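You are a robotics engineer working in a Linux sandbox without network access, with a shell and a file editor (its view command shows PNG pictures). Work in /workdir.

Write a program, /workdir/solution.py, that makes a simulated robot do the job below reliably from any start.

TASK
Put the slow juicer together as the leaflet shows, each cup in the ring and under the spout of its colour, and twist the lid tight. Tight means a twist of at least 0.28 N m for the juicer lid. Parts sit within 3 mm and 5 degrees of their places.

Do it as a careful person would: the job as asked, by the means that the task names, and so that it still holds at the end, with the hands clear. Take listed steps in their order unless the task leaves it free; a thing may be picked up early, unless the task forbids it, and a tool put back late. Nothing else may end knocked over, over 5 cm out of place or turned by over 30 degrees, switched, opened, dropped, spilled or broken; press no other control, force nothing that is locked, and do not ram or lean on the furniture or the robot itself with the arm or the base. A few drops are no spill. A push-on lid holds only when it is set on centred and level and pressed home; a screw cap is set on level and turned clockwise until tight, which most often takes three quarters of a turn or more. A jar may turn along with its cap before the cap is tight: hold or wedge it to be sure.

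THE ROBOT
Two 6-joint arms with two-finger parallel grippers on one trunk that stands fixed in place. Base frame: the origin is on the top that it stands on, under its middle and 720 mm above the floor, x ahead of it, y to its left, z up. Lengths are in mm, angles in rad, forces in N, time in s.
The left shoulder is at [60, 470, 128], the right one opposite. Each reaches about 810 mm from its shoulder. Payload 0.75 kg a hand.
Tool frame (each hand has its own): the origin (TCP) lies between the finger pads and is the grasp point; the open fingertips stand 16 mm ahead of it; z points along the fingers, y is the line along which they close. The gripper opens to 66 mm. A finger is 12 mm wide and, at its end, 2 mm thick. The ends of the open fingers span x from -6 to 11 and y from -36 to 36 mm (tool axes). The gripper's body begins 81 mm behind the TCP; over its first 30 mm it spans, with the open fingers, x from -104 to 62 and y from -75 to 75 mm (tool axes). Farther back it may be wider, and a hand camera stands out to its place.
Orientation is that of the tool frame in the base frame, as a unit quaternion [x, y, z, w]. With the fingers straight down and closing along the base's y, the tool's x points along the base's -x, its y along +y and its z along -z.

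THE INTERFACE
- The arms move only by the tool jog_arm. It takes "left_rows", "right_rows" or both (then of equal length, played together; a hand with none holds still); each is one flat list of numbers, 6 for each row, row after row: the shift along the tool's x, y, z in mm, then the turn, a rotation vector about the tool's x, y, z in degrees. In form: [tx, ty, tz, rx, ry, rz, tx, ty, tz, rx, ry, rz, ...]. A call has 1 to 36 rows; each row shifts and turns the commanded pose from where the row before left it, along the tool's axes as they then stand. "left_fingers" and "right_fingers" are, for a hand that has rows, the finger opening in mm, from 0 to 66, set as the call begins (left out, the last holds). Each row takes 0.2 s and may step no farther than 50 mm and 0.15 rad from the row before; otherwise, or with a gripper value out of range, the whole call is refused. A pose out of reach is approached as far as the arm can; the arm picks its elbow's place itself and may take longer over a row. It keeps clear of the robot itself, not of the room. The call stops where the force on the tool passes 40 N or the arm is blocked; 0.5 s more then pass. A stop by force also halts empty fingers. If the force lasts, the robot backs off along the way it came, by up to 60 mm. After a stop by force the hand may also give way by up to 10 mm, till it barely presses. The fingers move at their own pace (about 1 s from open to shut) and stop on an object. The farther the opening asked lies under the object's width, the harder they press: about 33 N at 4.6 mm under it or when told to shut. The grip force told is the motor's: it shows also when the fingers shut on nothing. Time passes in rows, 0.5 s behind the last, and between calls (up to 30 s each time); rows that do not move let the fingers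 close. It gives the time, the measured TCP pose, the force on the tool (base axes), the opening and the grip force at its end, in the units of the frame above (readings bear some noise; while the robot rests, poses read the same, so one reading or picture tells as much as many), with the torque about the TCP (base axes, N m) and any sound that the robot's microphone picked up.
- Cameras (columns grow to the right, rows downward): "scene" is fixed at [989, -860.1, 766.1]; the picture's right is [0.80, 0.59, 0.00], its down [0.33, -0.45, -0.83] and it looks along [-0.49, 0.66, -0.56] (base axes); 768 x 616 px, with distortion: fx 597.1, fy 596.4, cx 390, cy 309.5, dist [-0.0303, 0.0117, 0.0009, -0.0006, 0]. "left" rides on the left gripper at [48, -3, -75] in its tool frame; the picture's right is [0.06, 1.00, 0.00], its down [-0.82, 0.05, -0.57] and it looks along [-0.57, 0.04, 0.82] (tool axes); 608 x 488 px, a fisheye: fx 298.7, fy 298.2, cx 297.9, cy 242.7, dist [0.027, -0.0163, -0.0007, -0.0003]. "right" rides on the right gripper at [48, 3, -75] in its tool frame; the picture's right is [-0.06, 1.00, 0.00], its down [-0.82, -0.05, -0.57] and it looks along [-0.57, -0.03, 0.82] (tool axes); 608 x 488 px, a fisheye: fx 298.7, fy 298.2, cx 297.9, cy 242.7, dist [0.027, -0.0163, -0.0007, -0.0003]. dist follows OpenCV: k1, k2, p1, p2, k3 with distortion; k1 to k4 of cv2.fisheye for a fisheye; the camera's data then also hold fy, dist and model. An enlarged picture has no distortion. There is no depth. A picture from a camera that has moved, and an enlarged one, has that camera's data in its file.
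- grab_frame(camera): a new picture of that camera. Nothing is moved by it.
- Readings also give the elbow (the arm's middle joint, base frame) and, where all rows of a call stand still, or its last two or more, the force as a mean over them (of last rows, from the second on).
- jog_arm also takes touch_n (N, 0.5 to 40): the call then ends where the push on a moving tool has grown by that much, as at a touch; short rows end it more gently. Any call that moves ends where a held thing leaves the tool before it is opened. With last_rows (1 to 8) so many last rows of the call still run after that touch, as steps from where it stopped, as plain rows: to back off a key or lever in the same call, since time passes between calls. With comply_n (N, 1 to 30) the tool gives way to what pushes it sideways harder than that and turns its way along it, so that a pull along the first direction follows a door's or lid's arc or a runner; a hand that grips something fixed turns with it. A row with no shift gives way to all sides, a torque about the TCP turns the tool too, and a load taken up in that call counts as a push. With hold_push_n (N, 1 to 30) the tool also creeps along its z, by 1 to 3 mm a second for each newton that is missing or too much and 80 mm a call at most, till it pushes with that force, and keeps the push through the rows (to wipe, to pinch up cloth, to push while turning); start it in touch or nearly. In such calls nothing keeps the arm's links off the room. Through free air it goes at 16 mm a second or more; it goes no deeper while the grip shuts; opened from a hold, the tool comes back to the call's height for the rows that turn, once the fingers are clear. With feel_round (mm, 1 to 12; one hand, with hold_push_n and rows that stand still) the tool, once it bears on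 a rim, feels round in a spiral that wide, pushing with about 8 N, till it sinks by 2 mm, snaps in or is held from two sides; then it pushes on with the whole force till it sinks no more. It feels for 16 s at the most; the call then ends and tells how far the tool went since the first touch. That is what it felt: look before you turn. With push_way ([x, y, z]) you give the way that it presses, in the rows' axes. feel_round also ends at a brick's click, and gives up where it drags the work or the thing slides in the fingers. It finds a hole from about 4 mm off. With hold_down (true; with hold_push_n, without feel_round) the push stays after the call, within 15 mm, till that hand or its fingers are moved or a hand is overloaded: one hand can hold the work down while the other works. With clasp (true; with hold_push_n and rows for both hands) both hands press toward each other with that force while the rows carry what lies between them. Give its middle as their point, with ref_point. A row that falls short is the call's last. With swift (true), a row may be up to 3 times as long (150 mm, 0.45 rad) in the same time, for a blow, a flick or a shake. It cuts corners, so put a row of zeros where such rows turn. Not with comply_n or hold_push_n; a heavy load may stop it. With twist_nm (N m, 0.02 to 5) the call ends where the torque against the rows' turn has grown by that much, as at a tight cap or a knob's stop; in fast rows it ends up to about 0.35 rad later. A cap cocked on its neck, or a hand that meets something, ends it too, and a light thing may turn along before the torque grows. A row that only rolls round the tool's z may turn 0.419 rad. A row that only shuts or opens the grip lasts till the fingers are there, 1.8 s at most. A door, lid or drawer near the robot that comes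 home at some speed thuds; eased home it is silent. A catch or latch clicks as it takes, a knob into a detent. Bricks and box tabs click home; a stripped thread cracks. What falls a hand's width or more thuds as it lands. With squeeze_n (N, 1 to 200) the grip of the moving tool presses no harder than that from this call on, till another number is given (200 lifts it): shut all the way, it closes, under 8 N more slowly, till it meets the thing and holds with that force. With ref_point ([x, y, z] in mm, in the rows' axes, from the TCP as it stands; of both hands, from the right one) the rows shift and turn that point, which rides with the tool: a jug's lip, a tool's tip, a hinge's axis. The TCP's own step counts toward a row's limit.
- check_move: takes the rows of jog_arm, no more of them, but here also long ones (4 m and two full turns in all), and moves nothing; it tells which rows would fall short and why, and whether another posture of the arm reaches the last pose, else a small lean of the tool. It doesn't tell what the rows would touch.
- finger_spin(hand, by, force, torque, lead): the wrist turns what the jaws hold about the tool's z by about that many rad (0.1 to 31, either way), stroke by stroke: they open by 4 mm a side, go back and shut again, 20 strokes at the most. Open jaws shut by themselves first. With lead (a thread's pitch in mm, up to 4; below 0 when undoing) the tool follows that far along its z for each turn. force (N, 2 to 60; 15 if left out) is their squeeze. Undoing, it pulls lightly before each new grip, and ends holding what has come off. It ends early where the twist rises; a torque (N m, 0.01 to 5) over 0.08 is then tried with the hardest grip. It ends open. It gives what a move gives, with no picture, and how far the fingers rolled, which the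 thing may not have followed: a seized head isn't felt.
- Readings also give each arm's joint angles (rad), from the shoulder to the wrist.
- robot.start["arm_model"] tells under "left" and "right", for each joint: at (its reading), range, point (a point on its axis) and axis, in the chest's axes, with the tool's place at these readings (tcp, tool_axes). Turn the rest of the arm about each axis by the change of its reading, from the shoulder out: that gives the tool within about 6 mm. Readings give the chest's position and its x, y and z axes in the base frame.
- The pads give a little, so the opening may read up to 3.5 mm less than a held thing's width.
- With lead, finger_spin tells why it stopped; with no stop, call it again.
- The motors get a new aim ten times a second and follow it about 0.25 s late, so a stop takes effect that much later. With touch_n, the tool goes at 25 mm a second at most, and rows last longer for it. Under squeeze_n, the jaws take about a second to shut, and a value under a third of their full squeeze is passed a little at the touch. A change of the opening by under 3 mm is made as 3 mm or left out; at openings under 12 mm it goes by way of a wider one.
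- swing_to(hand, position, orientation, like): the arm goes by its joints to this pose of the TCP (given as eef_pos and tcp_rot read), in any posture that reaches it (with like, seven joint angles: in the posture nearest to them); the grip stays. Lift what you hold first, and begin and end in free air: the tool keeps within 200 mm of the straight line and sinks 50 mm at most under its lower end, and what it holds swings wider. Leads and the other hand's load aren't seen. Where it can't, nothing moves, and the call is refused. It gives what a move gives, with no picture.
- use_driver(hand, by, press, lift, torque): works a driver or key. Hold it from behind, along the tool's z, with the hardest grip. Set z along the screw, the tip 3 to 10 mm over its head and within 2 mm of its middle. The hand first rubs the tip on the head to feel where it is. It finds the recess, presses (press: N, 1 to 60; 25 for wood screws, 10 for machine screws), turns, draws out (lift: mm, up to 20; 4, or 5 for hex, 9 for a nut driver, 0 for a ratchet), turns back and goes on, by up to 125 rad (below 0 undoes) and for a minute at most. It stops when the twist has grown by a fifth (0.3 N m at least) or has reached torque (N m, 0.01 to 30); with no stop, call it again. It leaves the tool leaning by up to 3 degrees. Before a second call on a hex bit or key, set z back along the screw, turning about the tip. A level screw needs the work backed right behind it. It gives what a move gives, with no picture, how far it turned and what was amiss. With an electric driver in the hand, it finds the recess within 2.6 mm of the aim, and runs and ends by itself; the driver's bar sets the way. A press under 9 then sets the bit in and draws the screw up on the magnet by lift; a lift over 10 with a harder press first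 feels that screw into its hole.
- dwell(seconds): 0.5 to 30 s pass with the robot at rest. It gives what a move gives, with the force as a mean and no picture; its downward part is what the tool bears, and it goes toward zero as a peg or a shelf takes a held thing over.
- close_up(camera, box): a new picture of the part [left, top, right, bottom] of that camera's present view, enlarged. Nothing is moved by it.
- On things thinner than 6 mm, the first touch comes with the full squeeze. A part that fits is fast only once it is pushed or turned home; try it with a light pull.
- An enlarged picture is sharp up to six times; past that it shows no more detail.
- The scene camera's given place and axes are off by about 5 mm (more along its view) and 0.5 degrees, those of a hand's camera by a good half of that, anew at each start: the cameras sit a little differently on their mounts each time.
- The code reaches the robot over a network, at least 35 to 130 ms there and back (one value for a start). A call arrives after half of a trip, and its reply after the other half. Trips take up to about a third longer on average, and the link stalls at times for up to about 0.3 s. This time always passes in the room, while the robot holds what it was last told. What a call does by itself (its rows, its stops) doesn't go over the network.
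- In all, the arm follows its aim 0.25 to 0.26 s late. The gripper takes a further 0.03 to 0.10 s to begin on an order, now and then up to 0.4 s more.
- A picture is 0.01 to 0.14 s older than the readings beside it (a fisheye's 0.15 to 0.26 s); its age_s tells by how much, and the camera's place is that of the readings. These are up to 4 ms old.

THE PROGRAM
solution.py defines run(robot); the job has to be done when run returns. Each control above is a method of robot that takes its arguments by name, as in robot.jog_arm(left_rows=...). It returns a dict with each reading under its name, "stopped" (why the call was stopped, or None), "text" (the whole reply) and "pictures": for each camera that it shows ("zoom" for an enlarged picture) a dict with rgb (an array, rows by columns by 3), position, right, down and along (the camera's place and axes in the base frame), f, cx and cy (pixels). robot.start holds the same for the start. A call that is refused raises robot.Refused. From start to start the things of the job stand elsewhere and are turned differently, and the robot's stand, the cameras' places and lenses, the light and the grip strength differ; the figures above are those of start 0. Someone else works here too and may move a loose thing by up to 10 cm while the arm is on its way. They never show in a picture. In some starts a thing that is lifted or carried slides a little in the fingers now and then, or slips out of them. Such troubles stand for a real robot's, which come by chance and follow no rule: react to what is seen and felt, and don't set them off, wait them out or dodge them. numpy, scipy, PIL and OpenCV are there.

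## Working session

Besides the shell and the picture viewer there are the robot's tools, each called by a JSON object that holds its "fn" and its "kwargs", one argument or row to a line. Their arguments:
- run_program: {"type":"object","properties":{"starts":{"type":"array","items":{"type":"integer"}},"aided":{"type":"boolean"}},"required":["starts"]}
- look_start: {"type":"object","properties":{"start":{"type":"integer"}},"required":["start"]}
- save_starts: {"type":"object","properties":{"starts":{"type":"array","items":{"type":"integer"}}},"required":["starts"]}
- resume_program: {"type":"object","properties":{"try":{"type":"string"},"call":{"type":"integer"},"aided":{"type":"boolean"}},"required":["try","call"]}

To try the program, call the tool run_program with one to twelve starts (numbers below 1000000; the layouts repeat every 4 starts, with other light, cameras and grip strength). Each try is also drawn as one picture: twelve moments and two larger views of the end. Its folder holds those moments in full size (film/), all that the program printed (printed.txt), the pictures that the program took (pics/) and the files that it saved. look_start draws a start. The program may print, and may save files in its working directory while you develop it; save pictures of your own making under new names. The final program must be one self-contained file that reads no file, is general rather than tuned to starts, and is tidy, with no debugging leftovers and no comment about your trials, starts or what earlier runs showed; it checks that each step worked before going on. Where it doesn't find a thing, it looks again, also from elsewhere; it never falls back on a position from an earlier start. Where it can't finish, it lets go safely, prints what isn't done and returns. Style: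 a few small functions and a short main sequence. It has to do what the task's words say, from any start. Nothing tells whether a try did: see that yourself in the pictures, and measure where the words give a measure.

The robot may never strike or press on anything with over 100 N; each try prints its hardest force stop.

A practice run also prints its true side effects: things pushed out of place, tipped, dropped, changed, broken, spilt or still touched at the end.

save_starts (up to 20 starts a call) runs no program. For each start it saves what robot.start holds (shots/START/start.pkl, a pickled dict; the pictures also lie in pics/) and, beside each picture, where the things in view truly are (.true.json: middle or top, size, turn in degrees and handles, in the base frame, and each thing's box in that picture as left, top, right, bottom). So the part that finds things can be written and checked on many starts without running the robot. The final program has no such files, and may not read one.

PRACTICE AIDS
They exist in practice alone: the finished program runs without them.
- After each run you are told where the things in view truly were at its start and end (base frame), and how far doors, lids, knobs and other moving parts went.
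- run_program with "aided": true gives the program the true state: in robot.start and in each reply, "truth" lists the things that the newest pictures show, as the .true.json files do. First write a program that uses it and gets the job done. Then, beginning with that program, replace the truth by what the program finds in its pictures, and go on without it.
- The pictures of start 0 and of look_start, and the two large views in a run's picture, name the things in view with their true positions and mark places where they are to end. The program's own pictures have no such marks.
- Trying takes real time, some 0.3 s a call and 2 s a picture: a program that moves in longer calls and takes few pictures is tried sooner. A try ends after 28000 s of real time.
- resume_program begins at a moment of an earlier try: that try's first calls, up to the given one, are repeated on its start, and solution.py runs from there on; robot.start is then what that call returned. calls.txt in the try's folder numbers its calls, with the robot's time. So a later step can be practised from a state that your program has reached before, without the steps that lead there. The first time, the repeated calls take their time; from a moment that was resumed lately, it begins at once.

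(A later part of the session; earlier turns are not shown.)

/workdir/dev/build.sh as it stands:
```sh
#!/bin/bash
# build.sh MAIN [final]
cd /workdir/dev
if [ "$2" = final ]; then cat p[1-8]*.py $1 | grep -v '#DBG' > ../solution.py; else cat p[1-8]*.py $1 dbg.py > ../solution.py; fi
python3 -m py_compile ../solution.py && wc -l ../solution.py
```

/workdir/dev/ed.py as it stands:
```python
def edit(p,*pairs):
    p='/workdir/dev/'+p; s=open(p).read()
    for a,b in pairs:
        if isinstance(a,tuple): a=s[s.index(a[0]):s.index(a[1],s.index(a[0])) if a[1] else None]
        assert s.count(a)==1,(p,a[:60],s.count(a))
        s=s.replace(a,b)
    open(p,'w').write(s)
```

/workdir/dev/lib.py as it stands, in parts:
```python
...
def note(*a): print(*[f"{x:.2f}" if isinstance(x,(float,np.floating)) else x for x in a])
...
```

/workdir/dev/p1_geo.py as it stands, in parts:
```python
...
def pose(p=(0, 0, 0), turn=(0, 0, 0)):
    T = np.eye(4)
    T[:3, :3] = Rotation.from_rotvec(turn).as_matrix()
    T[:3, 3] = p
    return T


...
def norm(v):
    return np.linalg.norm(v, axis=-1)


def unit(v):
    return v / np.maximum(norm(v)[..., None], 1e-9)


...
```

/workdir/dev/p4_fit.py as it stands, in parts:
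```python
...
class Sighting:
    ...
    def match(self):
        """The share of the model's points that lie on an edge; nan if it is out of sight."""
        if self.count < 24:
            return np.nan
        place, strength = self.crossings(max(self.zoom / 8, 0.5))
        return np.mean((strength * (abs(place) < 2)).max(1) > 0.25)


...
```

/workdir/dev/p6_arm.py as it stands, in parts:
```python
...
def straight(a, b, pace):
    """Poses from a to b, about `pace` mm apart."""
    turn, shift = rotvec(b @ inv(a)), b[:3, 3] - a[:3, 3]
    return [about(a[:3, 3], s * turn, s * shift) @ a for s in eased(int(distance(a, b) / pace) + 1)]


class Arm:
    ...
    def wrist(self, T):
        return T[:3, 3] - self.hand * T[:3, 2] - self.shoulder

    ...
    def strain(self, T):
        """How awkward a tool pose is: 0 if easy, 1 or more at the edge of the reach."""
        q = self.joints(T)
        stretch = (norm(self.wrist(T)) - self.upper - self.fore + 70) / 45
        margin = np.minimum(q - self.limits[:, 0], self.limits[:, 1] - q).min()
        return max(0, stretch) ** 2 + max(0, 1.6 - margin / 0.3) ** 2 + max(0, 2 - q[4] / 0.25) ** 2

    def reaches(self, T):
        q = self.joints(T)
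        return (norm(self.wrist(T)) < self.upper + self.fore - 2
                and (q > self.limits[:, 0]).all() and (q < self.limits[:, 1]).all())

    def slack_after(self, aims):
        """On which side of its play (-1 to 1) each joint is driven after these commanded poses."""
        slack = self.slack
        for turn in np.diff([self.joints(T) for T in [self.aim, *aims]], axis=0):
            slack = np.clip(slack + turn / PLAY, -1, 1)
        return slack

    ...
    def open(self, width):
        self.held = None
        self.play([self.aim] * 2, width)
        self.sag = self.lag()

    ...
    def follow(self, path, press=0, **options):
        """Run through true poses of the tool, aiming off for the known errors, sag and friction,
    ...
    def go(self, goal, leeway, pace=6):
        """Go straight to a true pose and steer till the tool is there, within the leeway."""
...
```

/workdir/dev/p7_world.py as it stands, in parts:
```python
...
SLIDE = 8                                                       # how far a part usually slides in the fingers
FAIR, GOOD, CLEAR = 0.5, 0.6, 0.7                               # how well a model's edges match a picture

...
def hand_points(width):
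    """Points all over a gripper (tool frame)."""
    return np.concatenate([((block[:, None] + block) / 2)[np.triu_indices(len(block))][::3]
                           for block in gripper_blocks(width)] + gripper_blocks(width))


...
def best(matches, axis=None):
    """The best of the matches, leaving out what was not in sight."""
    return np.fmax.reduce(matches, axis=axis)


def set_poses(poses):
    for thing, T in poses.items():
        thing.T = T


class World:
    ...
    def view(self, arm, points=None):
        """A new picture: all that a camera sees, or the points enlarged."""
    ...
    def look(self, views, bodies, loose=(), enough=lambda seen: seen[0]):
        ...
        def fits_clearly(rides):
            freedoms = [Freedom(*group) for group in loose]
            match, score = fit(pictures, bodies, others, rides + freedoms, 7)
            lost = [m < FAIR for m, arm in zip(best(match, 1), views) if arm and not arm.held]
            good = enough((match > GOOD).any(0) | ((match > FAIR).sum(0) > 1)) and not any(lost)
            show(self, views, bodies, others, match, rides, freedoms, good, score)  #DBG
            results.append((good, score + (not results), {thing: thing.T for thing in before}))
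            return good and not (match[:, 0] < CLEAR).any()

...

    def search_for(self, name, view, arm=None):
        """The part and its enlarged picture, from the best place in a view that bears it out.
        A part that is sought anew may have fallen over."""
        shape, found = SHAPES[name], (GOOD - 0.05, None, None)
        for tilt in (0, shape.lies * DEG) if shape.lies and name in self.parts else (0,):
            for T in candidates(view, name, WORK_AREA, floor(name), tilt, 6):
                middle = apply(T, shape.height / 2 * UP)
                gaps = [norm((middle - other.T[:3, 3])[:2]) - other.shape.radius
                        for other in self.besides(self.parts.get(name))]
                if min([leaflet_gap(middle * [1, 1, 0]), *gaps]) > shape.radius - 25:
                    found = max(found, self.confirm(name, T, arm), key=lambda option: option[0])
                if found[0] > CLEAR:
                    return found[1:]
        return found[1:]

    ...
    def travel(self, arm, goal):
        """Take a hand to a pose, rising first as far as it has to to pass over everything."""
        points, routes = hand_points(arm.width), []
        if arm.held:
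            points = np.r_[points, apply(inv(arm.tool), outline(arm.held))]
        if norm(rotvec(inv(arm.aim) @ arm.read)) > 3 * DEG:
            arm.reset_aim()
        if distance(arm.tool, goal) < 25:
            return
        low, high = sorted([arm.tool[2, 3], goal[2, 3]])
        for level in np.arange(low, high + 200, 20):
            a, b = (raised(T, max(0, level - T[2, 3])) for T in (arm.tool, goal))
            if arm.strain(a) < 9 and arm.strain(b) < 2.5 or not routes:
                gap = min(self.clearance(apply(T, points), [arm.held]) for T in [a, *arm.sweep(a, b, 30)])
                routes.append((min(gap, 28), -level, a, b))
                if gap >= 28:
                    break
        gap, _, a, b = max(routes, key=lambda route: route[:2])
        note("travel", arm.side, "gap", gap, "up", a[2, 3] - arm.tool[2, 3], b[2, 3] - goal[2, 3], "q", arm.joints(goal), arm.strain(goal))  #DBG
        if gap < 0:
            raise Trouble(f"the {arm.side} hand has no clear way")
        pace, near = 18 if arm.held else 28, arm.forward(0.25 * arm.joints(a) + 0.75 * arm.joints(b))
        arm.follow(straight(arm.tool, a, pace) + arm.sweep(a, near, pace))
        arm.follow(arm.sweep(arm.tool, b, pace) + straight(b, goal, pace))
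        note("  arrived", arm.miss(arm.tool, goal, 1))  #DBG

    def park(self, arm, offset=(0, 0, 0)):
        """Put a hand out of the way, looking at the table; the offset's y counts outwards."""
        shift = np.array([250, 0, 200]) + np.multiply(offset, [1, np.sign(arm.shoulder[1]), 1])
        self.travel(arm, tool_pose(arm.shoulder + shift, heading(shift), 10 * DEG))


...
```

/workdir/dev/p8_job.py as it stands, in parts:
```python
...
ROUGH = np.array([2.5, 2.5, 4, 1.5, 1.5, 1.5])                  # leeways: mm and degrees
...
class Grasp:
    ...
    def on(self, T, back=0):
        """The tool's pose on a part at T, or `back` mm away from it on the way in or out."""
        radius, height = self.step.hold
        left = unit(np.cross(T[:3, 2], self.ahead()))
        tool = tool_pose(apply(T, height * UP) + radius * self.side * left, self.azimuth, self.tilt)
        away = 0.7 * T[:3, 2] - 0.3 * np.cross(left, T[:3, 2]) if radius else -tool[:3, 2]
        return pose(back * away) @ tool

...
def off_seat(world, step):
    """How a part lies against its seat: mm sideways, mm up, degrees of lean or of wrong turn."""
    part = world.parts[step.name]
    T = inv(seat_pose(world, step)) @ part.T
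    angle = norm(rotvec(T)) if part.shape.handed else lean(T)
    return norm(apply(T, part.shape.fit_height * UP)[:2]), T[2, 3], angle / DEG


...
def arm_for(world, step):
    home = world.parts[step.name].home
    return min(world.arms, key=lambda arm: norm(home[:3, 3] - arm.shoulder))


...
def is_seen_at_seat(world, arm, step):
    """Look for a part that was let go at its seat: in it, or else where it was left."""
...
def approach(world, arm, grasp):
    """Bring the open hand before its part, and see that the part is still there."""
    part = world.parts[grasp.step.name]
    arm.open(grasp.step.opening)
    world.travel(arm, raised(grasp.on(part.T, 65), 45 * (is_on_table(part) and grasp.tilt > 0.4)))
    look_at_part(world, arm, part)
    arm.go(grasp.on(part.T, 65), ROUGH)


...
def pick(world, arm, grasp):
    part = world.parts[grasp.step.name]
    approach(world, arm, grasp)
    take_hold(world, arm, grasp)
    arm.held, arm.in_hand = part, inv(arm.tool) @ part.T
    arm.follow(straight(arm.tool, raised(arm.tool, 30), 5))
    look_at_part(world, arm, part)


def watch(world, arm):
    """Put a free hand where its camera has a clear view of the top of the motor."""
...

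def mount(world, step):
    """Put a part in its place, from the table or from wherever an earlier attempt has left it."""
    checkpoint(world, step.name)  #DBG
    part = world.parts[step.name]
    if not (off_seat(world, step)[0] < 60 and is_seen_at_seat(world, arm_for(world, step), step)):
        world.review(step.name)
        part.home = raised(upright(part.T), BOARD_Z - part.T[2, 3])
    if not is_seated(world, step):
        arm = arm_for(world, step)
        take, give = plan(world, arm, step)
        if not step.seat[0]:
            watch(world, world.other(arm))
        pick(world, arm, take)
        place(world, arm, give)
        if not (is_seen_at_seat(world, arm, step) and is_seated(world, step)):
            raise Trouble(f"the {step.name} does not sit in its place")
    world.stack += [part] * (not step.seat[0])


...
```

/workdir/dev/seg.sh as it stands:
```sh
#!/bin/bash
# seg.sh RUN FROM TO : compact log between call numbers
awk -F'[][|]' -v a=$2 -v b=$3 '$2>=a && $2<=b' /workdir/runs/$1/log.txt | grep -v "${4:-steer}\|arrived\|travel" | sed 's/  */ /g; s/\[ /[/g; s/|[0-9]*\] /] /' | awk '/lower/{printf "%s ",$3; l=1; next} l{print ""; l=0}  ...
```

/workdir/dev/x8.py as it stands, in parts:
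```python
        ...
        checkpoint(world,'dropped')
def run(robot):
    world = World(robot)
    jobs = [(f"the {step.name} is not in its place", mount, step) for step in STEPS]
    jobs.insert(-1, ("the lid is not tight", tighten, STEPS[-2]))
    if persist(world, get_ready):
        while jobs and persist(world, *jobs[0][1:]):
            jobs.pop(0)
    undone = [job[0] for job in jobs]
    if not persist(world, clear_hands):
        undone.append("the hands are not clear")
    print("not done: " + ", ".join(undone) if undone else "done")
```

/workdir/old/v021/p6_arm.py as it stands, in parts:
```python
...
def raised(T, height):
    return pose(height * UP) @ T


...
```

```bash
cd /workdir; grep -h '\] travel' runs/022_*/log.txt | awk '{print $NF}' | sort -n | tail -8 | tr '\n' ' '; python3 - <<'E'
exec(open('dev/ed.py').read())
edit('p6_arm.py',
 ("""    def slack_after(self""","""    def drawn_in(self, T):
        \"\"\"A tool pose, shifted towards the shoulder if the arm would have to stretch right out.\"\"\"
        return pose(unit(self.wrist(T)) * min(0, self.upper + self.fore - 8 - norm(self.wrist(T)))) @ T

    def slack_after(self"""))
edit('p7_world.py',
 ("""        points, routes = hand_points(arm.width), []
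""","""        goal, points, routes = arm.drawn_in(goal), hand_points(arm.width), []
"""),
 ("""            a, b = (raised(T, max(0, level - T[2, 3])) for T in (arm.tool, goal))
            if arm.strain(a) < 9 and arm.strain(b) < 2.5 or not routes:
""","""            a, b = (raised(T, max(0, level - T[2, 3])) for T in (arm.tool, goal))
            a = arm.drawn_in(a)
            if arm.reaches(a) and arm.reaches(b) and arm.strain(b) < 2.5 or not routes:
"""))
edit('p8_job.py',
 ("""    arm.go(grasp.on(part.T, 65), ROUGH)""","""    arm.go(arm.drawn_in(grasp.on(part.T, 65)), ROUGH)"""),
 ("""    arm.follow(straight(arm.tool, raised(arm.tool, 30), 5))""","""    arm.follow(straight(arm.tool, arm.drawn_in(raised(arm.tool, 30)), 5))"""))
E
dev/build.sh x8.py
```

```text
0.20 0.20 0.33 0.33 0.35 0.50 0.51 0.87 1653 ../solution.py
```

{"fn": "run_program", "kwargs": {
  "starts": [23,24],
  "aided": true
}}

```text
start 23: the program ran to its end; ended at 180 s after 117 calls; force stops 0; side effects: none; picture: runs/025_start23/film.png
truly, at the start (base frame, mm): juicer motor middle [469.0, -45.0, 87.0], turned 88.0 degrees; juice cup middle [553.0, -410.0, 56.0], turned 90.0 degrees; pulp cup middle [561.0, 362.0, 56.0], turned 81.0 degrees; juicer drum middle [415.0, -340.0, 51.0], turned 90.0 degrees; juicer strainer middle [529.0, 226.0, 46.0], turned 81.0 degrees; juicer auger middle [553.0, -280.0, 51.0], turned 90.0 degrees; juicer pusher middle [378.0, 227.0, 50.0], turned 81.0 degrees; juicer lid middle [413.0, 363.0, 51.0], turned 81.0 degrees; grey draining board middle [465.0, 299.0, 4.0], turned 81.0 degrees; white draining board middle [475.0, -340.0, 4.0], turned 90.0 degrees; juicer leaflet middle [169.0, -57.0, 133.0], turned 86.0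 degrees
truly, at the end (base frame, mm): juicer motor middle [469.0, -45.0, 87.0], turned 88.0 degrees; juice cup middle [563.0, -366.0, 58.0], turned 97.0 degrees; pulp cup middle [561.0, 362.0, 56.0], turned 81.0 degrees; juicer drum middle [415.0, -340.0, 51.0], turned 90.0 degrees; juicer strainer middle [529.0, 226.0, 46.0], turned 81.0 degrees; juicer auger middle [553.0, -280.0, 51.0], turned 90.0 degrees; juicer pusher middle [378.0, 227.0, 50.0], turned 81.0 degrees; juicer lid middle [413.0, 363.0, 51.0], turned 81.0 degrees; white draining board middle [475.0, -340.0, 4.0], turned 90.0 degrees; grey draining board middle [465.0, 299.0, 4.0], turned 81.0 degrees
trouble: the juice cup is not where it should be
trouble: the juice cup has slipped out of the fingers
trouble: the juice cup is not where it should be
trouble: the juice cup is not where it should be
trouble: the juice cup is not where it should be
trouble: the juice cup is not where it should be
not done: the juice cup is not in its place, the pulp cup is not in its place, the drum is not in its place, the strainer is not in its place, the auger is not in its place, the lid is not in its place, the lid is not tight, the pusher is not in its place

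start 24: the program ran to its end; ended at 1177 s after 719 calls; force stops 0; side effects: none; picture: runs/025_start24/film.png
truly, at the start (base frame, mm): juicer motor middle [470.0, -50.0, 87.0], turned 89.0 degrees; juice cup middle [537.0, -410.0, 56.0], turned 90.0 degrees; pulp cup middle [548.0, 354.0, 56.0], turned 99.0 degrees; juicer drum middle [399.0, -340.0, 51.0], turned 90.0 degrees; juicer strainer middle [561.0, 214.0, 46.0], turned 99.0 degrees; juicer auger middle [537.0, -280.0, 51.0], turned 90.0 degrees; juicer pusher middle [416.0, 168.0, 50.0], turned 99.0 degrees; juicer lid middle [407.0, 308.0, 51.0], turned 99.0 degrees; grey draining board middle [477.0, 264.0, 4.0], turned 99.0 degrees; juicer leaflet middle [187.0, -25.0, 133.0], turned 95.0 degrees; white draining board middle [459.0, -340.0, 4.0], turned 90.0 degrees
truly, at the end (base frame, mm): juicer motor middle [470.0, -50.0, 87.0], turned 89.0 degrees; juice cup middle [467.0, -159.0, 60.0], turned 115.0 degrees; pulp cup middle [471.0, 59.0, 60.0], turned 43.0 degrees; juicer drum middle [469.0, -49.0, 168.0], turned 89.0 degrees; juicer strainer middle [469.0, -50.0, 167.0], turned 69.0 degrees; juicer auger middle [523.0, -299.0, 43.0], turned 122.0 degrees; juicer pusher middle [469.0, -49.0, 273.0], turned 104.0 degrees; juicer lid middle [469.0, -49.0, 241.0], turned 0.0 degrees; white draining board middle [459.0, -340.0, 4.0], turned 90.0 degrees; grey draining board middle [477.0, 264.0, 4.0], turned 99.0 degrees
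trouble: the juice cup has slipped out of the fingers
trouble: the strainer has slipped out of the fingers
trouble: the strainer is not where it should be
trouble: the fingers missed the strainer
trouble: the fingers missed the strainer
trouble: the fingers missed the strainer
trouble: the auger has slipped out of the fingers
trouble: the pusher has slipped out of the fingers
done
```

```bash
cd /workdir; grep 'CHECKPOINT\|TROUBLE\|DROPPED\|PLAN' runs/025_start24/log.txt | cut -c1-80 | sed 's/|[0-9]*\]/]/' | tr '\n' ';'; echo; echo; dev/seg.sh 025_start23 18 117 | cut -c1-170| grep -v 'look motor\|look lid\|look drum\|CHECK' | head -70
```

```text
[20] CHECKPOINT juice cup 20;[21] PLAN juice cup 0.46 right 6.56 76.89 30.00 1;[44] DROPPED juice cup 0.00;[44] CHECKPOINT dropped 44;[46] TROUBLE the juice cup has slipped out of the fingers;[46] CHECKPOINT trouble 46;[54] CHECKPOINT juice cup 54;[63] PLAN juice cup 12.66 right 9.48 26.88 -8.96 1;[109] CHECKPOINT lined up juice cup 109;[123] CHECKPOINT pulp cup 123;[124] PLAN pulp cup 0.36 left -23.94 -75.41 30.00 1;[149] CHECKPOINT lined up pulp cup 149;[161] CHECKPOINT drum 161;[162] PLAN drum 0.66 right 49.47 45.88 42.00 -1;[210] CHECKPOINT lined up drum 210;[223] CHECKPOINT strainer 223;[224] PLAN strainer 1.59 left 12.46 -31.99 62.00 1;[249] DROPPED strainer 0.00;[249] CHECKPOINT dropped 249;[251] TROUBLE the strainer has slipped out of the fingers;[251] CHECKPOINT trouble 251;[260] CHECKPOINT strainer 260;[269] PLAN strainer 1.75 left 41.66 -11.99 14.03 1;[289] TROUBLE the strainer is not where it should be;[289] CHECKPOINT trouble 289;[298] CHECKPOINT strainer 298;[302] PLAN strainer 2.50 left 75.28 -21.99 4.12 1;[323] TROUBLE the fingers missed the strainer;[323] CHECKPOINT trouble 323;[332] CHECKPOINT strainer 332;[333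] PLAN strainer 2.67 left 83.10 -21.99 4.10 1;[356] TROUBLE the fingers missed the strainer;[356] CHECKPOINT trouble 356;[365] CHECKPOINT strainer 365;[366] PLAN strainer 2.92 left 96.18 -21.99 4.10 1;[388] TROUBLE the fingers missed the strainer;[388] CHECKPOINT trouble 388;[397] CHECKPOINT strainer 397;[398] PLAN strainer 3.10 left 110.01 -31.99 -5.84 1;[434] CHECKPOINT lined up strainer 434;[452] CHECKPOINT auger 452;[453] PLAN auger 0.75 right 51.22 75.35 55.00 1;[489] DROPPED auger 0.00;[489] CHECKPOINT dropped 489;[491] TROUBLE the auger has slipped out of the fingers;[491] CHECKPOINT trouble 491;[500] CHECKPOINT auger 500;[503] CHECKPOINT lid 503;[504] PLAN lid 1.13 left -65.91 -71.95 70.00 1;[536] CHECKPOINT lined up lid 536;[553] CHECKPOINT twist 553;[599] CHECKPOINT pusher 599;[600] PLAN pusher 1.57 left -80.86 -71.93 80.00 1;[624] DROPPED pusher 0.00;[624] CHECKPOINT dropped 624;[626] TROUBLE the pusher has slipped out of the fingers;[626] CHECKPOINT trouble 626;[635] CHECKPOINT pusher 635;[647] PLAN pusher 1.86 left -76.41 -71.93 9.51 1;[690] CHECKPOINT lined up pusher 690;

[19] look juice cup 0.0 s:97/ est [86.5 -365.3 6.7 0.3] TRUE [84. -365. 8. 0.]
[19] PLAN juice cup 0.39 right 7.57 69.49 30.00 1
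[24] look juice cup 27.3 s:89/94,42|r:89/76,89,74 [2.7 0.5] [0.5 0. ] [1.1 0. ] est [87.2 -366.4 8.5 0. ] TRUE [84. -365. 8. 0.]
[27] BADLOOK juice cup 6.5 s:7/99,40|r:32/59,84,71 [1. 0.2] [2.1 0. ] [0.1 0. ] est [88.4 -368.1 8.9 0. ] TRUE [90. -311. 8. 0.]
[27] BADLOOK juice cup 8.0 s:11/99,35|r:37/63,84,73 [1. 0.2] [1.4 0. ] [0. 0.] est [93.9 -371.2 14.9 0. ] TRUE [90. -311. 8. 0.]
[27] BADLOOK juice cup 7.1 s:10/99,40|r:28/67,84,73 [1.1 0.2] [1.9 0. ] [0. 0.] est [87.4 -368.2 9.2 0. ] TRUE [90. -311. 8. 0.]
[27] BADLOOK juice cup 8.4 s:7/99,42|r:39/63,84,73 [1.2 0.2] [0.3 0. ] [0.1 0. ] est [96.7 -369.4 13. 0. ] TRUE [90. -311. 8. 0.]
[27] TROUBLE the juice cup is not where it should be
[33] BADLOOK juice cup 0.0 s:11/ est [86. -367.2 8.6 2.1] TRUE [90. -311. 8. 0.]
[35] look juice cup 0.0 s:96/ est [92.5 -312. 8.1 0.3] TRUE [90. -311. 8. 0.]
[35] PLAN juice cup 0.81 right 83.61 69.48 30.00 1
[40] look juice cup 56.9 s:98/96,66|r:88/80,81,67,81,91,51,74 [3.9 0.5] [1.2 0. ] [0.1 0. ] est [92. -311.3 7.4 0. ] TRUE [90. -311. 8. 0.]
[43] look juice cup 46.4 s:96/71|r:89/82,86,59,76,82,80 [0.4 0.1] [0.6 0. ] [0.6 0. ] est [91.8 -310.9 7.1 0. ] TRUE [90. -311. 8. 0.]
[47] look juice cup 31.9 s:--/82|r:77/83,74,75,94 [0.6 0.1] [0.5 0. ] [0.1 0. ] est [91.4 -310.9 6.7 0. ] TRUE [90. -311. 8. 0.]
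[47] grasp miss [0.8 -0.5 -0.9 -0.1 -0.1 -0.1]
[48] width 53.20
[51] look juice cup 34.2 s:99/69|r:83/79,78,79,86 [0.8 0.1] [2.4 0.3] [0.1 0. ] est [92.9 -311.4 37.1 0.3] TRUE [91. -311. 37. 0.]
[56] DROPPED juice cup 0.00
[58] TROUBLE the juice cup has slipped out of the fingers
[68] BADLOOK juice cup 11.6 s:17/81|r:38/77 [0.2 0. ] [0.5 0.5] [0.5 0. ] est [-3.1 -108.2 11.1 0.5] TRUE [94. -321. 1. 47.]
[68] BADLOOK juice cup 13.5 s:20/79|r:53/78 [0.2 0. ] [0.2 0.1] [0. 0.] est [-15.8 -123.7 13.3 20. ] TRUE [94. -321. 1. 47.]
[68] BADLOOK juice cup 12.1 s:16/82|r:42/77 [0.8 0.1] [0.8 1.7] [0.5 0. ] est [-2.5 -109.3 11.8 1.7] TRUE [94. -321. 1. 47.]
[68] BADLOOK juice cup 13.6 s:19/80|r:54/78 [0.6 0.1] [0.4 0.2] [0.1 0. ] est [-15.9 -123.5 13. 19.9] TRUE [94. -321. 1. 47.]
[68] OFF juice cup [0. 0. 0.] [0. 0.]
[70] BADLOOK juice cup 11.9 s:15/82|r:39/75 [0.2 0. ] [0.7 0.7] [0.6 0. ] est [-4.7 -127.5 57. 0.7] TRUE [94. -321. 1. 47.]
[70] look juice cup 15.6 s:21/83|r:63/75 [0.2 0. ] [0.2 0.2] [0.2 0. ] est [8.5 -108.2 56.8 21.5] TRUE [94. -321. 1. 47.]
[70] OFF juice cup [16.3 45.5 21.5] [4.2 -15.8]
[70] PLAN juice cup 0.59 right 87.77 69.47 30.00 1
[75] BADLOOK juice cup 32.0 s:17/84|r:37/76,72,79,82,65 [1.8 0.2] [1.2 0.2] [0.5 0. ] est [8.6 -107.3 56.2 21.3] TRUE [94. -321. 1. 47.]
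[75] BADLOOK juice cup 32.5 s:11/87|r:38/78,72,77,81,65 [1.9 0.2] [0.2 0.2] [0.3 0. ] est [-4.7 -102.2 55.2 21.6] TRUE [94. -321. 1. 47.]
[75] BADLOOK juice cup 31.4 s:18/84|r:35/77,71,76,82,65 [1.9 0.2] [1.1 0.2] [0.5 0. ] est [8.5 -107.4 56.2 21.3] TRUE [94. -321. 1. 47.]
[75] BADLOOK juice cup 32.1 s:13/85|r:39/78,72,76,81,66 [1.9 0.2] [0.9 0.6] [0.3 0. ] est [4. -110.5 50.3 25.5] TRUE [94. -321. 1. 47.]
[75] TROUBLE the juice cup is not where it should be
[82] BADLOOK juice cup 11.8 s:14/83|r:41/78 [0.2 0. ] [0.6 1.7] [0.5 0. ] est [-2.2 -108.8 11.6 1.7] TRUE [94. -321. 1. 47.]
[82] BADLOOK juice cup 13.3 s:23/85|r:40/77 [0.2 0. ] [0.3 0.3] [0.2 0. ] est [9.8 -112.3 10.1 23.1] TRUE [94. -321. 1. 47.]
[82] BADLOOK juice cup 11.8 s:13/83|r:41/78 [0.7 0.1] [0.6 1.7] [0.5 0. ] est [-2.2 -108.8 11.7 1.7] TRUE [94. -321. 1. 47.]
[82] look juice cup 15.2 s:11/83|r:65/79 [0.7 0.1] [0.7 0.7] [0.2 0. ] est [-0.5 -114. 3.6 11.8] TRUE [94. -321. 1. 47.]
[82] OFF juice cup [2.9 -7.7 11.8] [-0.8 2.7]
[82] PLAN juice cup 0.39 right 59.78 69.48 30.00 1
[87] BADLOOK juice cup 24.2 s:12/84,70,72|r:26/73,66,83,64 [1.9 0.4] [0.8 0.4] [0.3 0. ] est [-0.6 -114.3 3. 11.4] TRUE [94. -321. 1. 47.]
[87] BADLOOK juice cup 25.6 s:21/84,71,67|r:29/74,67,82,58 [1.9 0.3] [0.2 0.1] [0.1 0. ] est [0. -108.8 -13.8 10.2] TRUE [94. -321. 1. 47.]
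[87] BADLOOK juice cup 25.5 s:14/85,71,71|r:31/73,66,86,62 [1.9 0.4] [1.3 1.1] [0.3 0. ] est [-1.1 -114.3 4.2 10.7] TRUE [94. -321. 1. 47.]
[87] BADLOOK juice cup 29.3 s:20/85,70,67|r:48/77,68,82,61 [1.8 0.2] [0.6 0.3] [0.1 0. ] est [-4.1 -110.8 -15.7 21.2] TRUE [94. -321. 1. 47.]
[87] TROUBLE the juice cup is not where it should be
[94] BADLOOK juice cup 12.7 s:16/84|r:44/77 [0.2 0.1] [1.1 1.2] [0.5 0. ] est [-4. -107.1 10.4 1.2] TRUE [94. -321. 1. 47.]
[94] BADLOOK juice cup 12.4 s:17/82|r:46/78 [0.2 0.1] [0.8 1.3] [0.2 0. ] est [-15.2 -122.9 11.4 20.3] TRUE [94. -321. 1. 47.]
[94] BADLOOK juice cup 12.4 s:17/83|r:42/77 [0.7 0.1] [0.8 0.5] [0.6 0. ] est [-3.7 -107.7 10.7 0.5] TRUE [94. -321. 1. 47.]
[94] BADLOOK juice cup 13.8 s:23/82|r:46/80 [0.6 0.1] [0.3 0.3] [0.1 0. ] est [-16.2 -122.8 12.6 19.8] TRUE [94. -321. 1. 47.]
[94] OFF juice cup [0. 0. 0.] [0. 0.]
[96] look juice cup 14.5 s:13/85|r:60/77 [0.2 0.1] [0.5 0.6] [0.4 0. ] est [-0.1 -114.1 4. 11.9] TRUE [94. -321. 1. 47.]
[96] BADLOOK juice cup 14.7 s:31/85|r:45/76 [0.2 0. ] [1. 0.5] [0.2 0. ] est [11.9 -110.5 7.9 23.1] TRUE [94. -321. 1. 47.]
[96] OFF juice cup [2.7 -7.3 11.9] [-1. 2.5]
[96] PLAN juice cup 0.39 right 59.76 69.48 30.00 1
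[101] BADLOOK juice cup 26.6 s:14/84,71,76|r:28/76,63,85,69 [2.3 0.5] [0.7 0.7] [0.4 0. ] est [0. -114.3 4. 11.4] TRUE [94. -321. 1. 47.]
[101] BADLOOK juice cup 31.1 s:25/84,69,74|r:41/81,65,86,67 [2.4 0.3] [0.8 0.5] [0.1 0. ] est [-2.2 -112.7 -10.7 19.5] TRUE [94. -321. 1. 47.]
[101] BADLOOK juice cup 26.9 s:15/83,70,76|r:27/77,65,85,70 [2.3 0.5] [0.7 0.7] [0.4 0. ] est [0.1 -114.3 4. 11.4] TRUE [94. -321. 1. 47.]
[101] BADLOOK juice cup 29.6 s:20/84,70,71|r:40/82,63,85,64 [2.4 0.3] [0.6 0.7] [0.1 0. ] est [-3.6 -112.3 -12.7 20.1] TRUE [94. -321. 1. 47.]
[101] TROUBLE the juice cup is not where it should be
[108] BADLOOK juice cup 10.2 s:15/83|r:32/74 [0.2 0.1] [0.6 0.3] [0.6 0. ] est [-3.2 -107.9 11. 0.3] TRUE [94. -321. 1. 47.]
[108] BADLOOK juice cup 13.4 s:20/82|r:50/77 [0.2 0.1] [0.2 0.1] [0.1 0. ] est [-15.7 -123.6 13.2 19.8] TRUE [94. -321. 1. 47.]
[108] BADLOOK juice cup 10.8 s:14/84|r:34/76 [0.8 0.1] [0.5 0.2] [0.6 0. ] est [-3.2 -107.9 10.9 0.2] TRUE [94. -321. 1. 47.]
[108] BADLOOK juice cup 13.0 s:17/83|r:49/78 [0.7 0.1] [0.1 0.1] [0.2 0. ] est [-16. -123.3 12.7 19.7] TRUE [94. -321. 1. 47.]
[108] OFF juice cup [0. 0. 0.] [0. 0.]
[110] look juice cup 14.9 s:15/86|r:64/75 [0.2 0.1] [0.4 0.6] [0.4 0. ] est [-0. -113.8 3.6 11.7] TRUE [94. -321. 1. 47.]
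[110] BADLOOK juice cup 14.1 s:22/86|r:50/76 [0.2 0. ] [0.8 0.3] [0.1 0. ] est [0.5 -109.8 -11. 13.1] TRUE [94. -321. 1. 47.]
[110] OFF juice cup [2.8 -7.7 11.7] [-1.1 2.5]
[110] PLAN juice cup 0.39 right 59.79 69.49 30.00 1
[115] BADLOOK juice cup 26.2 s:13/84,67,67|r:31/76,68,83,69 [1.6 0.4] [0.7 0.4] [0.3 0. ] est [0.2 -114.2 3.5 11.6] TRUE [94. -321. 1. 47.]
[115] BADLOOK juice cup 29.8 s:20/85,69,65|r:42/80,70,84,66 [1.6 0.2] [0.5 0.5] [0.1 0. ] est [-2.3 -112.5 -11.3 19.2] TRUE [94. -321. 1. 47.]
[115] BADLOOK juice cup 26.5 s:13/84,69,65|r:32/77,68,83,69 [1.7 0.4] [0.7 0.4] [0.3 0. ] est [0.2 -114.1 3.5 11.6] TRUE [94. -321. 1. 47.]
```

```bash
cd /workdir; dev/seg.sh 025_start24 489 504 | cut -c1-200; cat > dev/a_min.py <<'E'
import re,glob,sys,collections,numpy as np
res=collections.defaultdict(list)
for run in sys.argv[1:]:
  for f in sorted(glob.glob(f'/workdir/runs/{run}_start*/log.txt')):
    for l in open(f):
        m=re.match(r'\[(\d+)\|\d+\]\s+look ([a-z ]+?) ([-\d.]+) (\S+) (.*)est \[(.*?)\] TRUE \[(.*?)\]',l)
        if not m or m[3]=='0.0': continue
        ms={v[0]:v[2:].split('/')[0] for v in m[4].split('|')}
        if len(ms)<2: continue
        vals=[int(v) for v in ms.values() if v!='--']
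        e=np.array(m[6].split(),float); t=np.array(m[7].split(),float)
        err=np.abs(e-t)[:3].max()
        res[m[2]].append((min(vals),max(vals),len(vals),round(err,1),f.split('/')[-2],int(m[1]),m[4]))
for k,v in res.items():
    v.sort(); print(k,len(v),'min pct',np.percentile([x[0] for x in v],[1,5,25,50]),'max pct',np.percentile([x[1] for x in v],[1,5,25,50]))
    for x in v[:6]: print('    ',x[0],x[1],x[3],x[4],x[5],re.sub(r'/[\d,]*','',x[6]))
E
python3 dev/a_min.py 021 022
```

```text
[489] DROPPED auger 0.00
[489] CHECKPOINT dropped 489
[491] TROUBLE the auger has slipped out of the fingers
[491] CHECKPOINT trouble 491
[499] look lid 20.8 l:55/69,82,64,75 [7.7 2.1] est [-64.8 357.1 8. 0. ] TRUE [-63. 358. 8. 0.]
[500] look motor 23.5 r:78/93,82,76,66 [0.9 0.2] est [0. 0. -0. 0.] TRUE [0. 0. 0. 0.]
[500] CHECKPOINT auger 500
[503] look auger 66.9 s:67/82,85,67,94,89|l:--/64,33,65|r:--/78,85,83,92,54 [0.4 0.3] [0.1 0. ] [0.3 0.4] [0.8 0. ] [0. 0.1] est [0.3 0.2 139.2 0.4] TRUE [53. -249. -25. 69.]
[503] look auger 67.2 s:67/82,85,67,94,88|l:--/62,47,66|r:--/78,83,79,92,50 [0.6 0.3] [0.1 0. ] [0.3 0.2] [0.2 0. ] [0.1 0.3] est [-3.7 3.4 136. 2.4] TRUE [53. -249. -25. 69.]
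[503] OFF auger [0.2 0.2 0.4] [-0. 0.2]
[503] CHECKPOINT lid 503
[504] look lid 0.0 s:87/ est [-64.1 356.2 8.8 0.1] TRUE [-63. 358. 8. 0.]
[504] PLAN lid 1.13 left -65.91 -71.95 70.00 1
juice cup 68 min pct [68.67 74.4  82.   85.  ] max pct [80.01 86.35 92.   95.  ]
     68 81 0.9 022_start11 45 s:68|r:81
     69 78 0.8 022_start11 61 s:69|r:78
     71 85 0.9 022_start11 45 s:71|r:85
     73 89 2.4 022_start11 33 s:89|r:73
     77 87 2.6 022_start11 30 s:87|r:77
     77 92 2.1 022_start11 26 s:92|r:77
pulp cup 49 min pct [69.96 71.8  80.   82.  ] max pct [86.  87.2 93.  94. ]
     69 98 0.6 022_start12 122 s:98|l:69
     71 92 1.7 022_start24 77 s:92|l:71
     71 93 1.2 022_start24 85 s:93|l:71
     73 96 1.6 022_start24 89 s:96|l:73
     75 93 0.3 022_start12 109 s:93|l:75
     75 96 1.9 022_start24 81 s:96|l:75
drum 110 min pct [32.9  43.   49.25 61.  ] max pct [66.27 69.   76.   78.5 ]
     25 78 7.8 022_start11 155 s:78|l:77|r:25
     32 79 6.6 022_start12 171 s:78|l:79|r:32
     42 76 0.9 022_start22 208 s:76|l:74|r:42
     42 78 1.6 022_start22 241 s:78|l:78|r:42
     43 76 0.9 022_start22 208 s:76|l:74|r:43
     43 77 6.8 022_start22 200 s:77|l:72|r:43
strainer 53 min pct [49.4 72.  77.  82. ] max pct [82.52 84.   89.   91.  ]
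     26 91 7.6 022_start12 233 s:91|r:89|l:26
     71 93 1.3 022_start24 210 s:93|l:71
     72 89 0.8 022_start22 326 s:89|r:84|l:72
     72 89 1.0 022_start24 239 s:85|r:89|l:72
     72 92 3.9 022_start12 239 s:92|r:89|l:72
     73 87 1.2 022_start23 201 s:82|r:73|l:87
auger 141 min pct [41.4 48.  54.  60. ] max pct [59.4 63.  69.  72. ]
     41 76 1.2 022_start11 280 s:41|l:76|r:54
     41 76 1.5 022_start11 267 s:41|l:76|r:45
     42 76 1.5 022_start11 267 s:42|l:76|r:51
     46 65 1.5 022_start24 275 s:52|l:46|r:65
     46 68 0.7 022_start11 285 s:58|l:68|r:46
     46 70 0.6 022_start11 285 s:57|l:70|r:46
lid 296 min pct [46. 52. 62. 66.] max pct [78.9 81.  83.  87.5]
     37 71 1.7 022_start24 402 s:71|l:37|r:56
     41 82 2.3 022_start23 297 s:82|l:41
     46 82 1.7 022_start24 352 s:82|r:80|l:46
     46 83 2.6 022_start24 340 s:83|l:46
     46 85 2.5 022_start24 340 s:85|l:46
     48 80 2.4 022_start25 363 s:80|l:48
pusher 101 min pct [46. 51. 53. 58.] max pct [59. 61. 66. 71.]
     45 86 1.8 022_start24 441 s:86|l:45
     46 86 1.9 022_start24 441 s:86|l:46
     50 61 2.0 022_start25 515 s:60|r:50|l:61
     50 65 1.7 022_start22 952 s:65|r:50|l:63
     50 73 1.6 022_start11 419 s:50|l:73
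     51 69 2.4 022_start22 958 s:67|r:51|l:69
```

```bash
cd /workdir; python3 - <<'E'
exec(open('dev/ed.py').read())
edit('p7_world.py',
 ("""FAIR, GOOD, CLEAR = 0.5, 0.6, 0.7                               #""","""POOR, FAIR, GOOD, CLEAR = 0.33, 0.5, 0.6, 0.7                   #"""),
 ("""            lost = [m < FAIR for m, arm in zip(best(match, 1), views) if arm and not arm.held]
            good = enough((match > GOOD).any(0) | ((match > FAIR).sum(0) > 1)) and not any(lost)
""","""            lost = [m < FAIR for m, arm in zip(best(match, 1), views) if arm and not arm.held]
            missed = (match[[arm not in holders for arm in views]] < POOR).any(0)
            good = enough(((match > GOOD).any(0) | ((match > FAIR).sum(0) > 1)) & ~missed) and not any(lost)
"""),
 ("""    def search_for(self, name, view, arm=None):""","""    def search_for(self, name, view, arm=None, least=GOOD - 0.05):"""),
 ("""SHAPES[name], (GOOD - 0.05, None, None)""","""SHAPES[name], (least, None, None)"""))
edit('p8_job.py',
 ("""def mount(world, step):""","""def is_left_at_seat(world, step):
    \"\"\"Whether an earlier attempt has left a part at its seat.  The juicer's inside is hard to make
    out, so the table is searched first, and then both hands look closely.\"\"\"
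    if off_seat(world, step)[0] > 60:
        return False
    if not step.seat[0]:
        if world.search_for(step.name, world.view(None), least=CLEAR)[0]:
            return False
        for arm in world.arms:
            watch(world, arm)
    return is_seen_at_seat(world, arm_for(world, step), step)


def mount(world, step):"""),
 ("""    if not (off_seat(world, step)[0] < 60 and is_seen_at_seat(world, arm_for(world, step), step)):
""","""    if not is_left_at_seat(world, step):
"""))
s=open('dev/x8.py').read()
s=s.replace("def run(robot):",'''_left=is_left_at_seat
def is_left_at_seat(world,step):
    if off_seat(world,step)[0]<60 and not step.seat[0]:
        keep={p:p.T for p in world.parts.values()}
        for arm in world.arms: watch(world,arm)
        note('PROBE',step.name,is_seen_at_seat(world, arm_for(world, step), step))
        set_poses(keep)
        for arm in world.arms: world.park(arm)
    return _left(world,step)
def run(robot):''')
open('dev/x8.py','w').write(s)
E
dev/build.sh x8.py
```

```text
1676 ../solution.py
```

{"fn": "run_program", "kwargs": {
  "starts": [25,26],
  "aided": true
}}

```text
start 25: the program ran to its end; ended at 305 s after 130 calls; force stops 0; side effects: none; picture: runs/026_start25/film.png
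truly, at the start (base frame, mm): juicer motor middle [469.0, -45.0, 87.0], turned 86.0 degrees; juice cup middle [572.0, -418.0, 56.0], turned 97.0 degrees; pulp cup middle [537.0, 378.0, 56.0], turned 90.0 degrees; juicer drum middle [426.0, -366.0, 51.0], turned 97.0 degrees; juicer strainer middle [528.0, 238.0, 46.0], turned 90.0 degrees; juicer auger middle [556.0, -289.0, 51.0], turned 97.0 degrees; juicer pusher middle [378.0, 214.0, 50.0], turned 90.0 degrees; juicer lid middle [391.0, 354.0, 51.0], turned 90.0 degrees; grey draining board middle [453.0, 300.0, 4.0], turned 90.0 degrees; white draining board middle [486.0, -358.0, 4.0], turned 97.0 degrees
truly, at the end (base frame, mm): juicer motor middle [469.0, -45.0, 87.0], turned 86.0 degrees; juice cup middle [592.0, -414.0, 35.0], turned 104.0 degrees; pulp cup middle [537.0, 378.0, 56.0], turned 90.0 degrees; juicer drum middle [426.0, -366.0, 51.0], turned 97.0 degrees; juicer strainer middle [528.0, 238.0, 46.0], turned 90.0 degrees; juicer auger middle [556.0, -289.0, 51.0], turned 97.0 degrees; juicer pusher middle [378.0, 214.0, 50.0], turned 90.0 degrees; juicer lid middle [391.0, 354.0, 51.0], turned 90.0 degrees; white draining board middle [486.0, -358.0, 4.0], turned 97.0 degrees; grey draining board middle [453.0, 300.0, 4.0], turned 90.0 degrees
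trouble: the juice cup has slipped out of the fingers
trouble: the juice cup is not where it should be
trouble: the juice cup is not where it should be
trouble: the juice cup is not where it should be
trouble: the juice cup is not where it should be
trouble: the juice cup is not where it should be
not done: the juice cup is not in its place, the pulp cup is not in its place, the drum is not in its place, the strainer is not in its place, the auger is not in its place, the lid is not in its place, the lid is not tight, the pusher is not in its place

start 26: the program ran to its end; ended at 1441 s after 812 calls; force stops 0; side effects: none; picture: runs/026_start26/film.png
truly, at the start (base frame, mm): juicer motor middle [500.0, -16.0, 87.0], turned 81.0 degrees; juice cup middle [556.0, -403.0, 56.0], turned 93.0 degrees; pulp cup middle [542.0, 398.0, 56.0], turned 90.0 degrees; juicer drum middle [415.0, -340.0, 51.0], turned 93.0 degrees; juicer strainer middle [532.0, 258.0, 46.0], turned 90.0 degrees; juicer auger middle [550.0, -273.0, 51.0], turned 93.0 degrees; juicer pusher middle [382.0, 234.0, 50.0], turned 90.0 degrees; juicer lid middle [395.0, 374.0, 51.0], turned 90.0 degrees; grey draining board middle [457.0, 320.0, 4.0], turned 90.0 degrees; white draining board middle [475.0, -337.0, 4.0], turned 93.0 degrees; juicer leaflet middle [164.0, -14.0, 133.0], turned 91.0 degrees
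truly, at the end (base frame, mm): juicer motor middle [533.0, 23.0, 87.0], turned 85.0 degrees; juice cup middle [521.0, -85.0, 60.0], turned 109.0 degrees; pulp cup middle [544.0, 129.0, 60.0], turned 54.0 degrees; juicer drum middle [533.0, 23.0, 168.0], turned 83.0 degrees; juicer strainer middle [533.0, 23.0, 167.0], turned -148.0 degrees; juicer auger middle [536.0, -298.0, 43.0], turned 123.0 degrees; juicer pusher middle [385.0, 262.0, 33.0], turned 46.0 degrees; juicer lid middle [533.0, 23.0, 241.0], turned -10.0 degrees; grey draining board middle [457.0, 320.0, 4.0], turned 90.0 degrees; white draining board middle [475.0, -337.0, 4.0], turned 93.0 degrees
trouble: the juice cup has slipped out of the fingers
trouble: a place is out of the right arm's reach
trouble: a place is out of the right arm's reach
trouble: the strainer has slipped out of the fingers
trouble: stopped in row 3 (left hand): the held thing left the tool; the commanded pose is now the measured one
trouble: the auger has slipped out of the fingers
trouble: the pusher has slipped out of the fingers
trouble: a place is out of the right arm's reach
trouble: a place is out of the right arm's reach
trouble: a place is out of the right arm's reach
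trouble: a place is out of the right arm's reach
trouble: a place is out of the right arm's reach
trouble: a place is out of the right arm's reach
not done: the pusher is not in its place
```

```bash
cd /workdir; grep 'CHECKPOINT\|TROUBLE\|DROPPED\|PLAN\|PROBE' runs/026_start26/log.txt | grep -v 'CHECKPOINT trouble\|CHECKPOINT dropped' | cut -c1-70 | sed 's/|[0-9]*\]/]/' | tr '\n' ';'; echo; echo; dev/seg.sh 026_start25 40 90 | cut -c1-170| grep -v 'look motor\|look lid\|look drum\|CHECK' | head -30
```

```text
[22] CHECKPOINT juice cup 22;[23] PLAN juice cup 0.37 right 7.47 58.74 30.00 1;[46] DROPPED juice cup 0.00;[48] TROUBLE the juice cup has slipped out of the fingers;[58] CHECKPOINT juice cup 58;[63] PLAN juice cup 13.05 right 11.42 19.13 -8.95 1;[96] CHECKPOINT lined up juice cup 96;[120] CHECKPOINT pulp cup 120;[121] PLAN pulp cup 0.69 left -38.15 -74.26 40.00 1;[146] CHECKPOINT lined up pulp cup 146;[162] CHECKPOINT drum 162;[163] PLAN drum 5.65 right 79.76 71.37 46.00 1;[200] TROUBLE a place is out of the right arm's reach;[215] CHECKPOINT drum 215;[216] PLAN drum 5.65 right 80.44 65.00 46.00 1;[250] TROUBLE a place is out of the right arm's reach;[265] CHECKPOINT drum 265;[266] PLAN drum 5.64 right 80.92 65.23 46.00 1;[315] CHECKPOINT lined up drum 315;[336] CHECKPOINT strainer 336;[337] PLAN strainer 1.65 left -53.42 -52.48 62.00 1;[367] DROPPED strainer 0.00;[369] TROUBLE the strainer has slipped out of the fingers;[378] CHECKPOINT strainer 378;[392] PROBE strainer False;[400] PLAN strainer 1.92 left -92.87 -52.48 62.00 1;[433] TROUBLE stopped in row 3 (left hand): the held thing left th;[442] CHECKPOINT strainer 442;[453] PROBE strainer True;[475] CHECKPOINT auger 475;[476] PLAN auger 8.49 right 51.56 75.45 55.00 1;[517] DROPPED auger 0.00;[519] TROUBLE the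 auger has slipped out of the fingers;[528] CHECKPOINT auger 528;[539] PROBE auger True;[558] CHECKPOINT lid 558;[559] PLAN lid 1.04 left -64.91 -62.47 70.00 1;[593] CHECKPOINT lined up lid 593;[612] CHECKPOINT twist 612;[653] CHECKPOINT pusher 653;[654] PLAN pusher 1.40 left -84.91 -62.47 80.00 1;[687] DROPPED pusher 0.00;[689] TROUBLE the pusher has slipped out of the fingers;[698] CHECKPOINT pusher 698;[712] PROBE pusher False;[744] PLAN pusher 48.53 right -3.91 25.47 7.61 1;[755] TROUBLE a place is out of the right arm's reach;[757] TROUBLE a place is out of the right arm's reach;[763] CHECKPOINT pusher 763;[770] PLAN pusher 47.48 right -4.17 25.47 8.30 1;[782] TROUBLE a place is out of the right arm's reach;[784] TROUBLE a place is out of the right arm's reach;[790] CHECKPOINT pusher 790;[791] PLAN pusher 48.25 right -3.85 25.47 8.49 1;[804] TROUBLE a place is out of the right arm's reach;[806] TROUBLE a place is out of the right arm's reach;

[43] DROPPED juice cup 0.00
[45] TROUBLE the juice cup has slipped out of the fingers
[55] BADLOOK juice cup 11.4 s:9/85|r:42/81 [0.1 0. ] [0.5 0.9] [0.4 0. ] est [-6.8 -107.9 11.3 0.9] TRUE [123. -369. 6. 89.]
[55] BADLOOK juice cup 12.9 s:10/86|r:52/81 [0.2 0. ] [0.1 0.1] [0.2 0. ] est [1.3 -105.9 13.1 10.6] TRUE [123. -369. 6. 89.]
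[55] BADLOOK juice cup 11.1 s:10/85|r:39/81 [0.4 0. ] [0.5 1. ] [0.4 0. ] est [-6.8 -108. 11.4 1. ] TRUE [123. -369. 6. 89.]
[55] BADLOOK juice cup 11.9 s:10/85|r:45/81 [0.4 0. ] [0.6 0.5] [0.2 0. ] est [-6.3 -109.4 6. 2.8] TRUE [123. -369. 6. 89.]
[55] OFF juice cup [0. 0. 0.] [0. 0.]
[57] BADLOOK juice cup 12.5 s:12/80|r:46/79 [0.1 0. ] [0.7 1.1] [0.7 0. ] est [-6.4 -127.9 56.1 0.9] TRUE [123. -369. 6. 89.]
[57] BADLOOK juice cup 13.3 s:12/83|r:52/79 [0.1 0. ] [0.7 0.3] [0.3 0. ] est [-1.1 -124.4 70.8 5.2] TRUE [123. -369. 6. 89.]
[57] BADLOOK juice cup 12.5 s:12/80|r:44/80 [0.3 0. ] [0.9 0.7] [0.7 0. ] est [-7.6 -126.9 55.6 1. ] TRUE [123. -369. 6. 89.]
[57] BADLOOK juice cup 14.4 s:15/81|r:64/78 [0.4 0. ] [0.1 0.2] [0.2 0. ] est [7. -110.6 57.9 16.8] TRUE [123. -369. 6. 89.]
[57] OFF juice cup [18.7 45.1 0.3] [0.1 -18.7]
[59] look juice cup 0.0 s:59/ est [-26.9 489.1 28.5 88. ] TRUE [123. -369. 6. 89.]
[60] BADLOOK juice cup 0.0 s:37/ est [-104.1 474.9 29. 89.9] TRUE [123. -369. 6. 89.]
[61] BADLOOK juice cup 0.0 s:53/ est [-166.1 427.5 36.1 89.9] TRUE [123. -369. 6. 89.]
[61] PLAN juice cup 42.73 left 15.15 -17.26 -18.04 1
[66] BADLOOK juice cup 38.1 s:68/91,91,97,80|l:12/95,79 [4.6 0.9] [1. 0.3] [0.3 0. ] est [-24.2 478.6 34.2 88.2] TRUE [123. -369. 6. 89.]
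[66] BADLOOK juice cup 35.4 s:36/91,90,97,80|l:25/95,80 [4.5 0.9] [0. 0.] [0.1 0. ] est [-33.6 491. 28.4 90. ] TRUE [123. -369. 6. 89.]
[66] BADLOOK juice cup 37.9 s:67/91,91,97,80|l:13/95,78 [4.8 1.1] [1. 0.3] [0.3 0. ] est [-24.2 478.5 34.2 88.1] TRUE [123. -369. 6. 89.]
[66] BADLOOK juice cup 38.2 s:67/91,91,97,80|l:16/92,79 [4.5 0.9] [0.2 0.1] [0.1 0. ] est [-23.7 476.4 35.2 88.1] TRUE [123. -369. 6. 89.]
[66] TROUBLE the juice cup is not where it should be
[72] BADLOOK juice cup 0.0 s:41/ est [-28.9 477.3 35.6 89.8] TRUE [123. -369. 6. 89.]
[74] look juice cup 0.0 s:64/ est [-26.9 488.4 28.9 88.1] TRUE [123. -369. 6. 89.]
[75] BADLOOK juice cup 0.0 s:38/ est [-104.7 476.4 33.4 89.2] TRUE [123. -369. 6. 89.]
[76] BADLOOK juice cup 0.0 s:53/ est [-165.7 426.3 36.8 89.9] TRUE [123. -369. 6. 89.]
[76] PLAN juice cup 42.70 left 15.44 -17.25 -18.09 1
[81] BADLOOK juice cup 38.8 s:67/92,91,97,80|l:19/93,81 [4.6 0.9] [0.7 0. ] [0.3 0. ] est [-24.3 478.5 34.1 88.1] TRUE [123. -369. 6. 89.]
[81] BADLOOK juice cup 35.0 s:36/92,90,97,80|l:21/94,80 [4.6 1. ] [0.4 0. ] [0.1 0. ] est [-27.5 491.3 27. 88.1] TRUE [123. -369. 6. 89.]
[81] BADLOOK juice cup 34.4 s:67/91,91,97,80|l:20/91,34 [4.9 1.5] [0.9 0.1] [0.3 0. ] est [-24.2 478.4 34.4 88.2] TRUE [123. -369. 6. 89.]
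[81] BADLOOK juice cup 35.2 s:45/92,90,97,80|l:21/91,77 [4.9 1. ] [0.9 0.4] [0.1 0. ] est [-19.9 466.7 39.7 87.5] TRUE [123. -369. 6. 89.]
```

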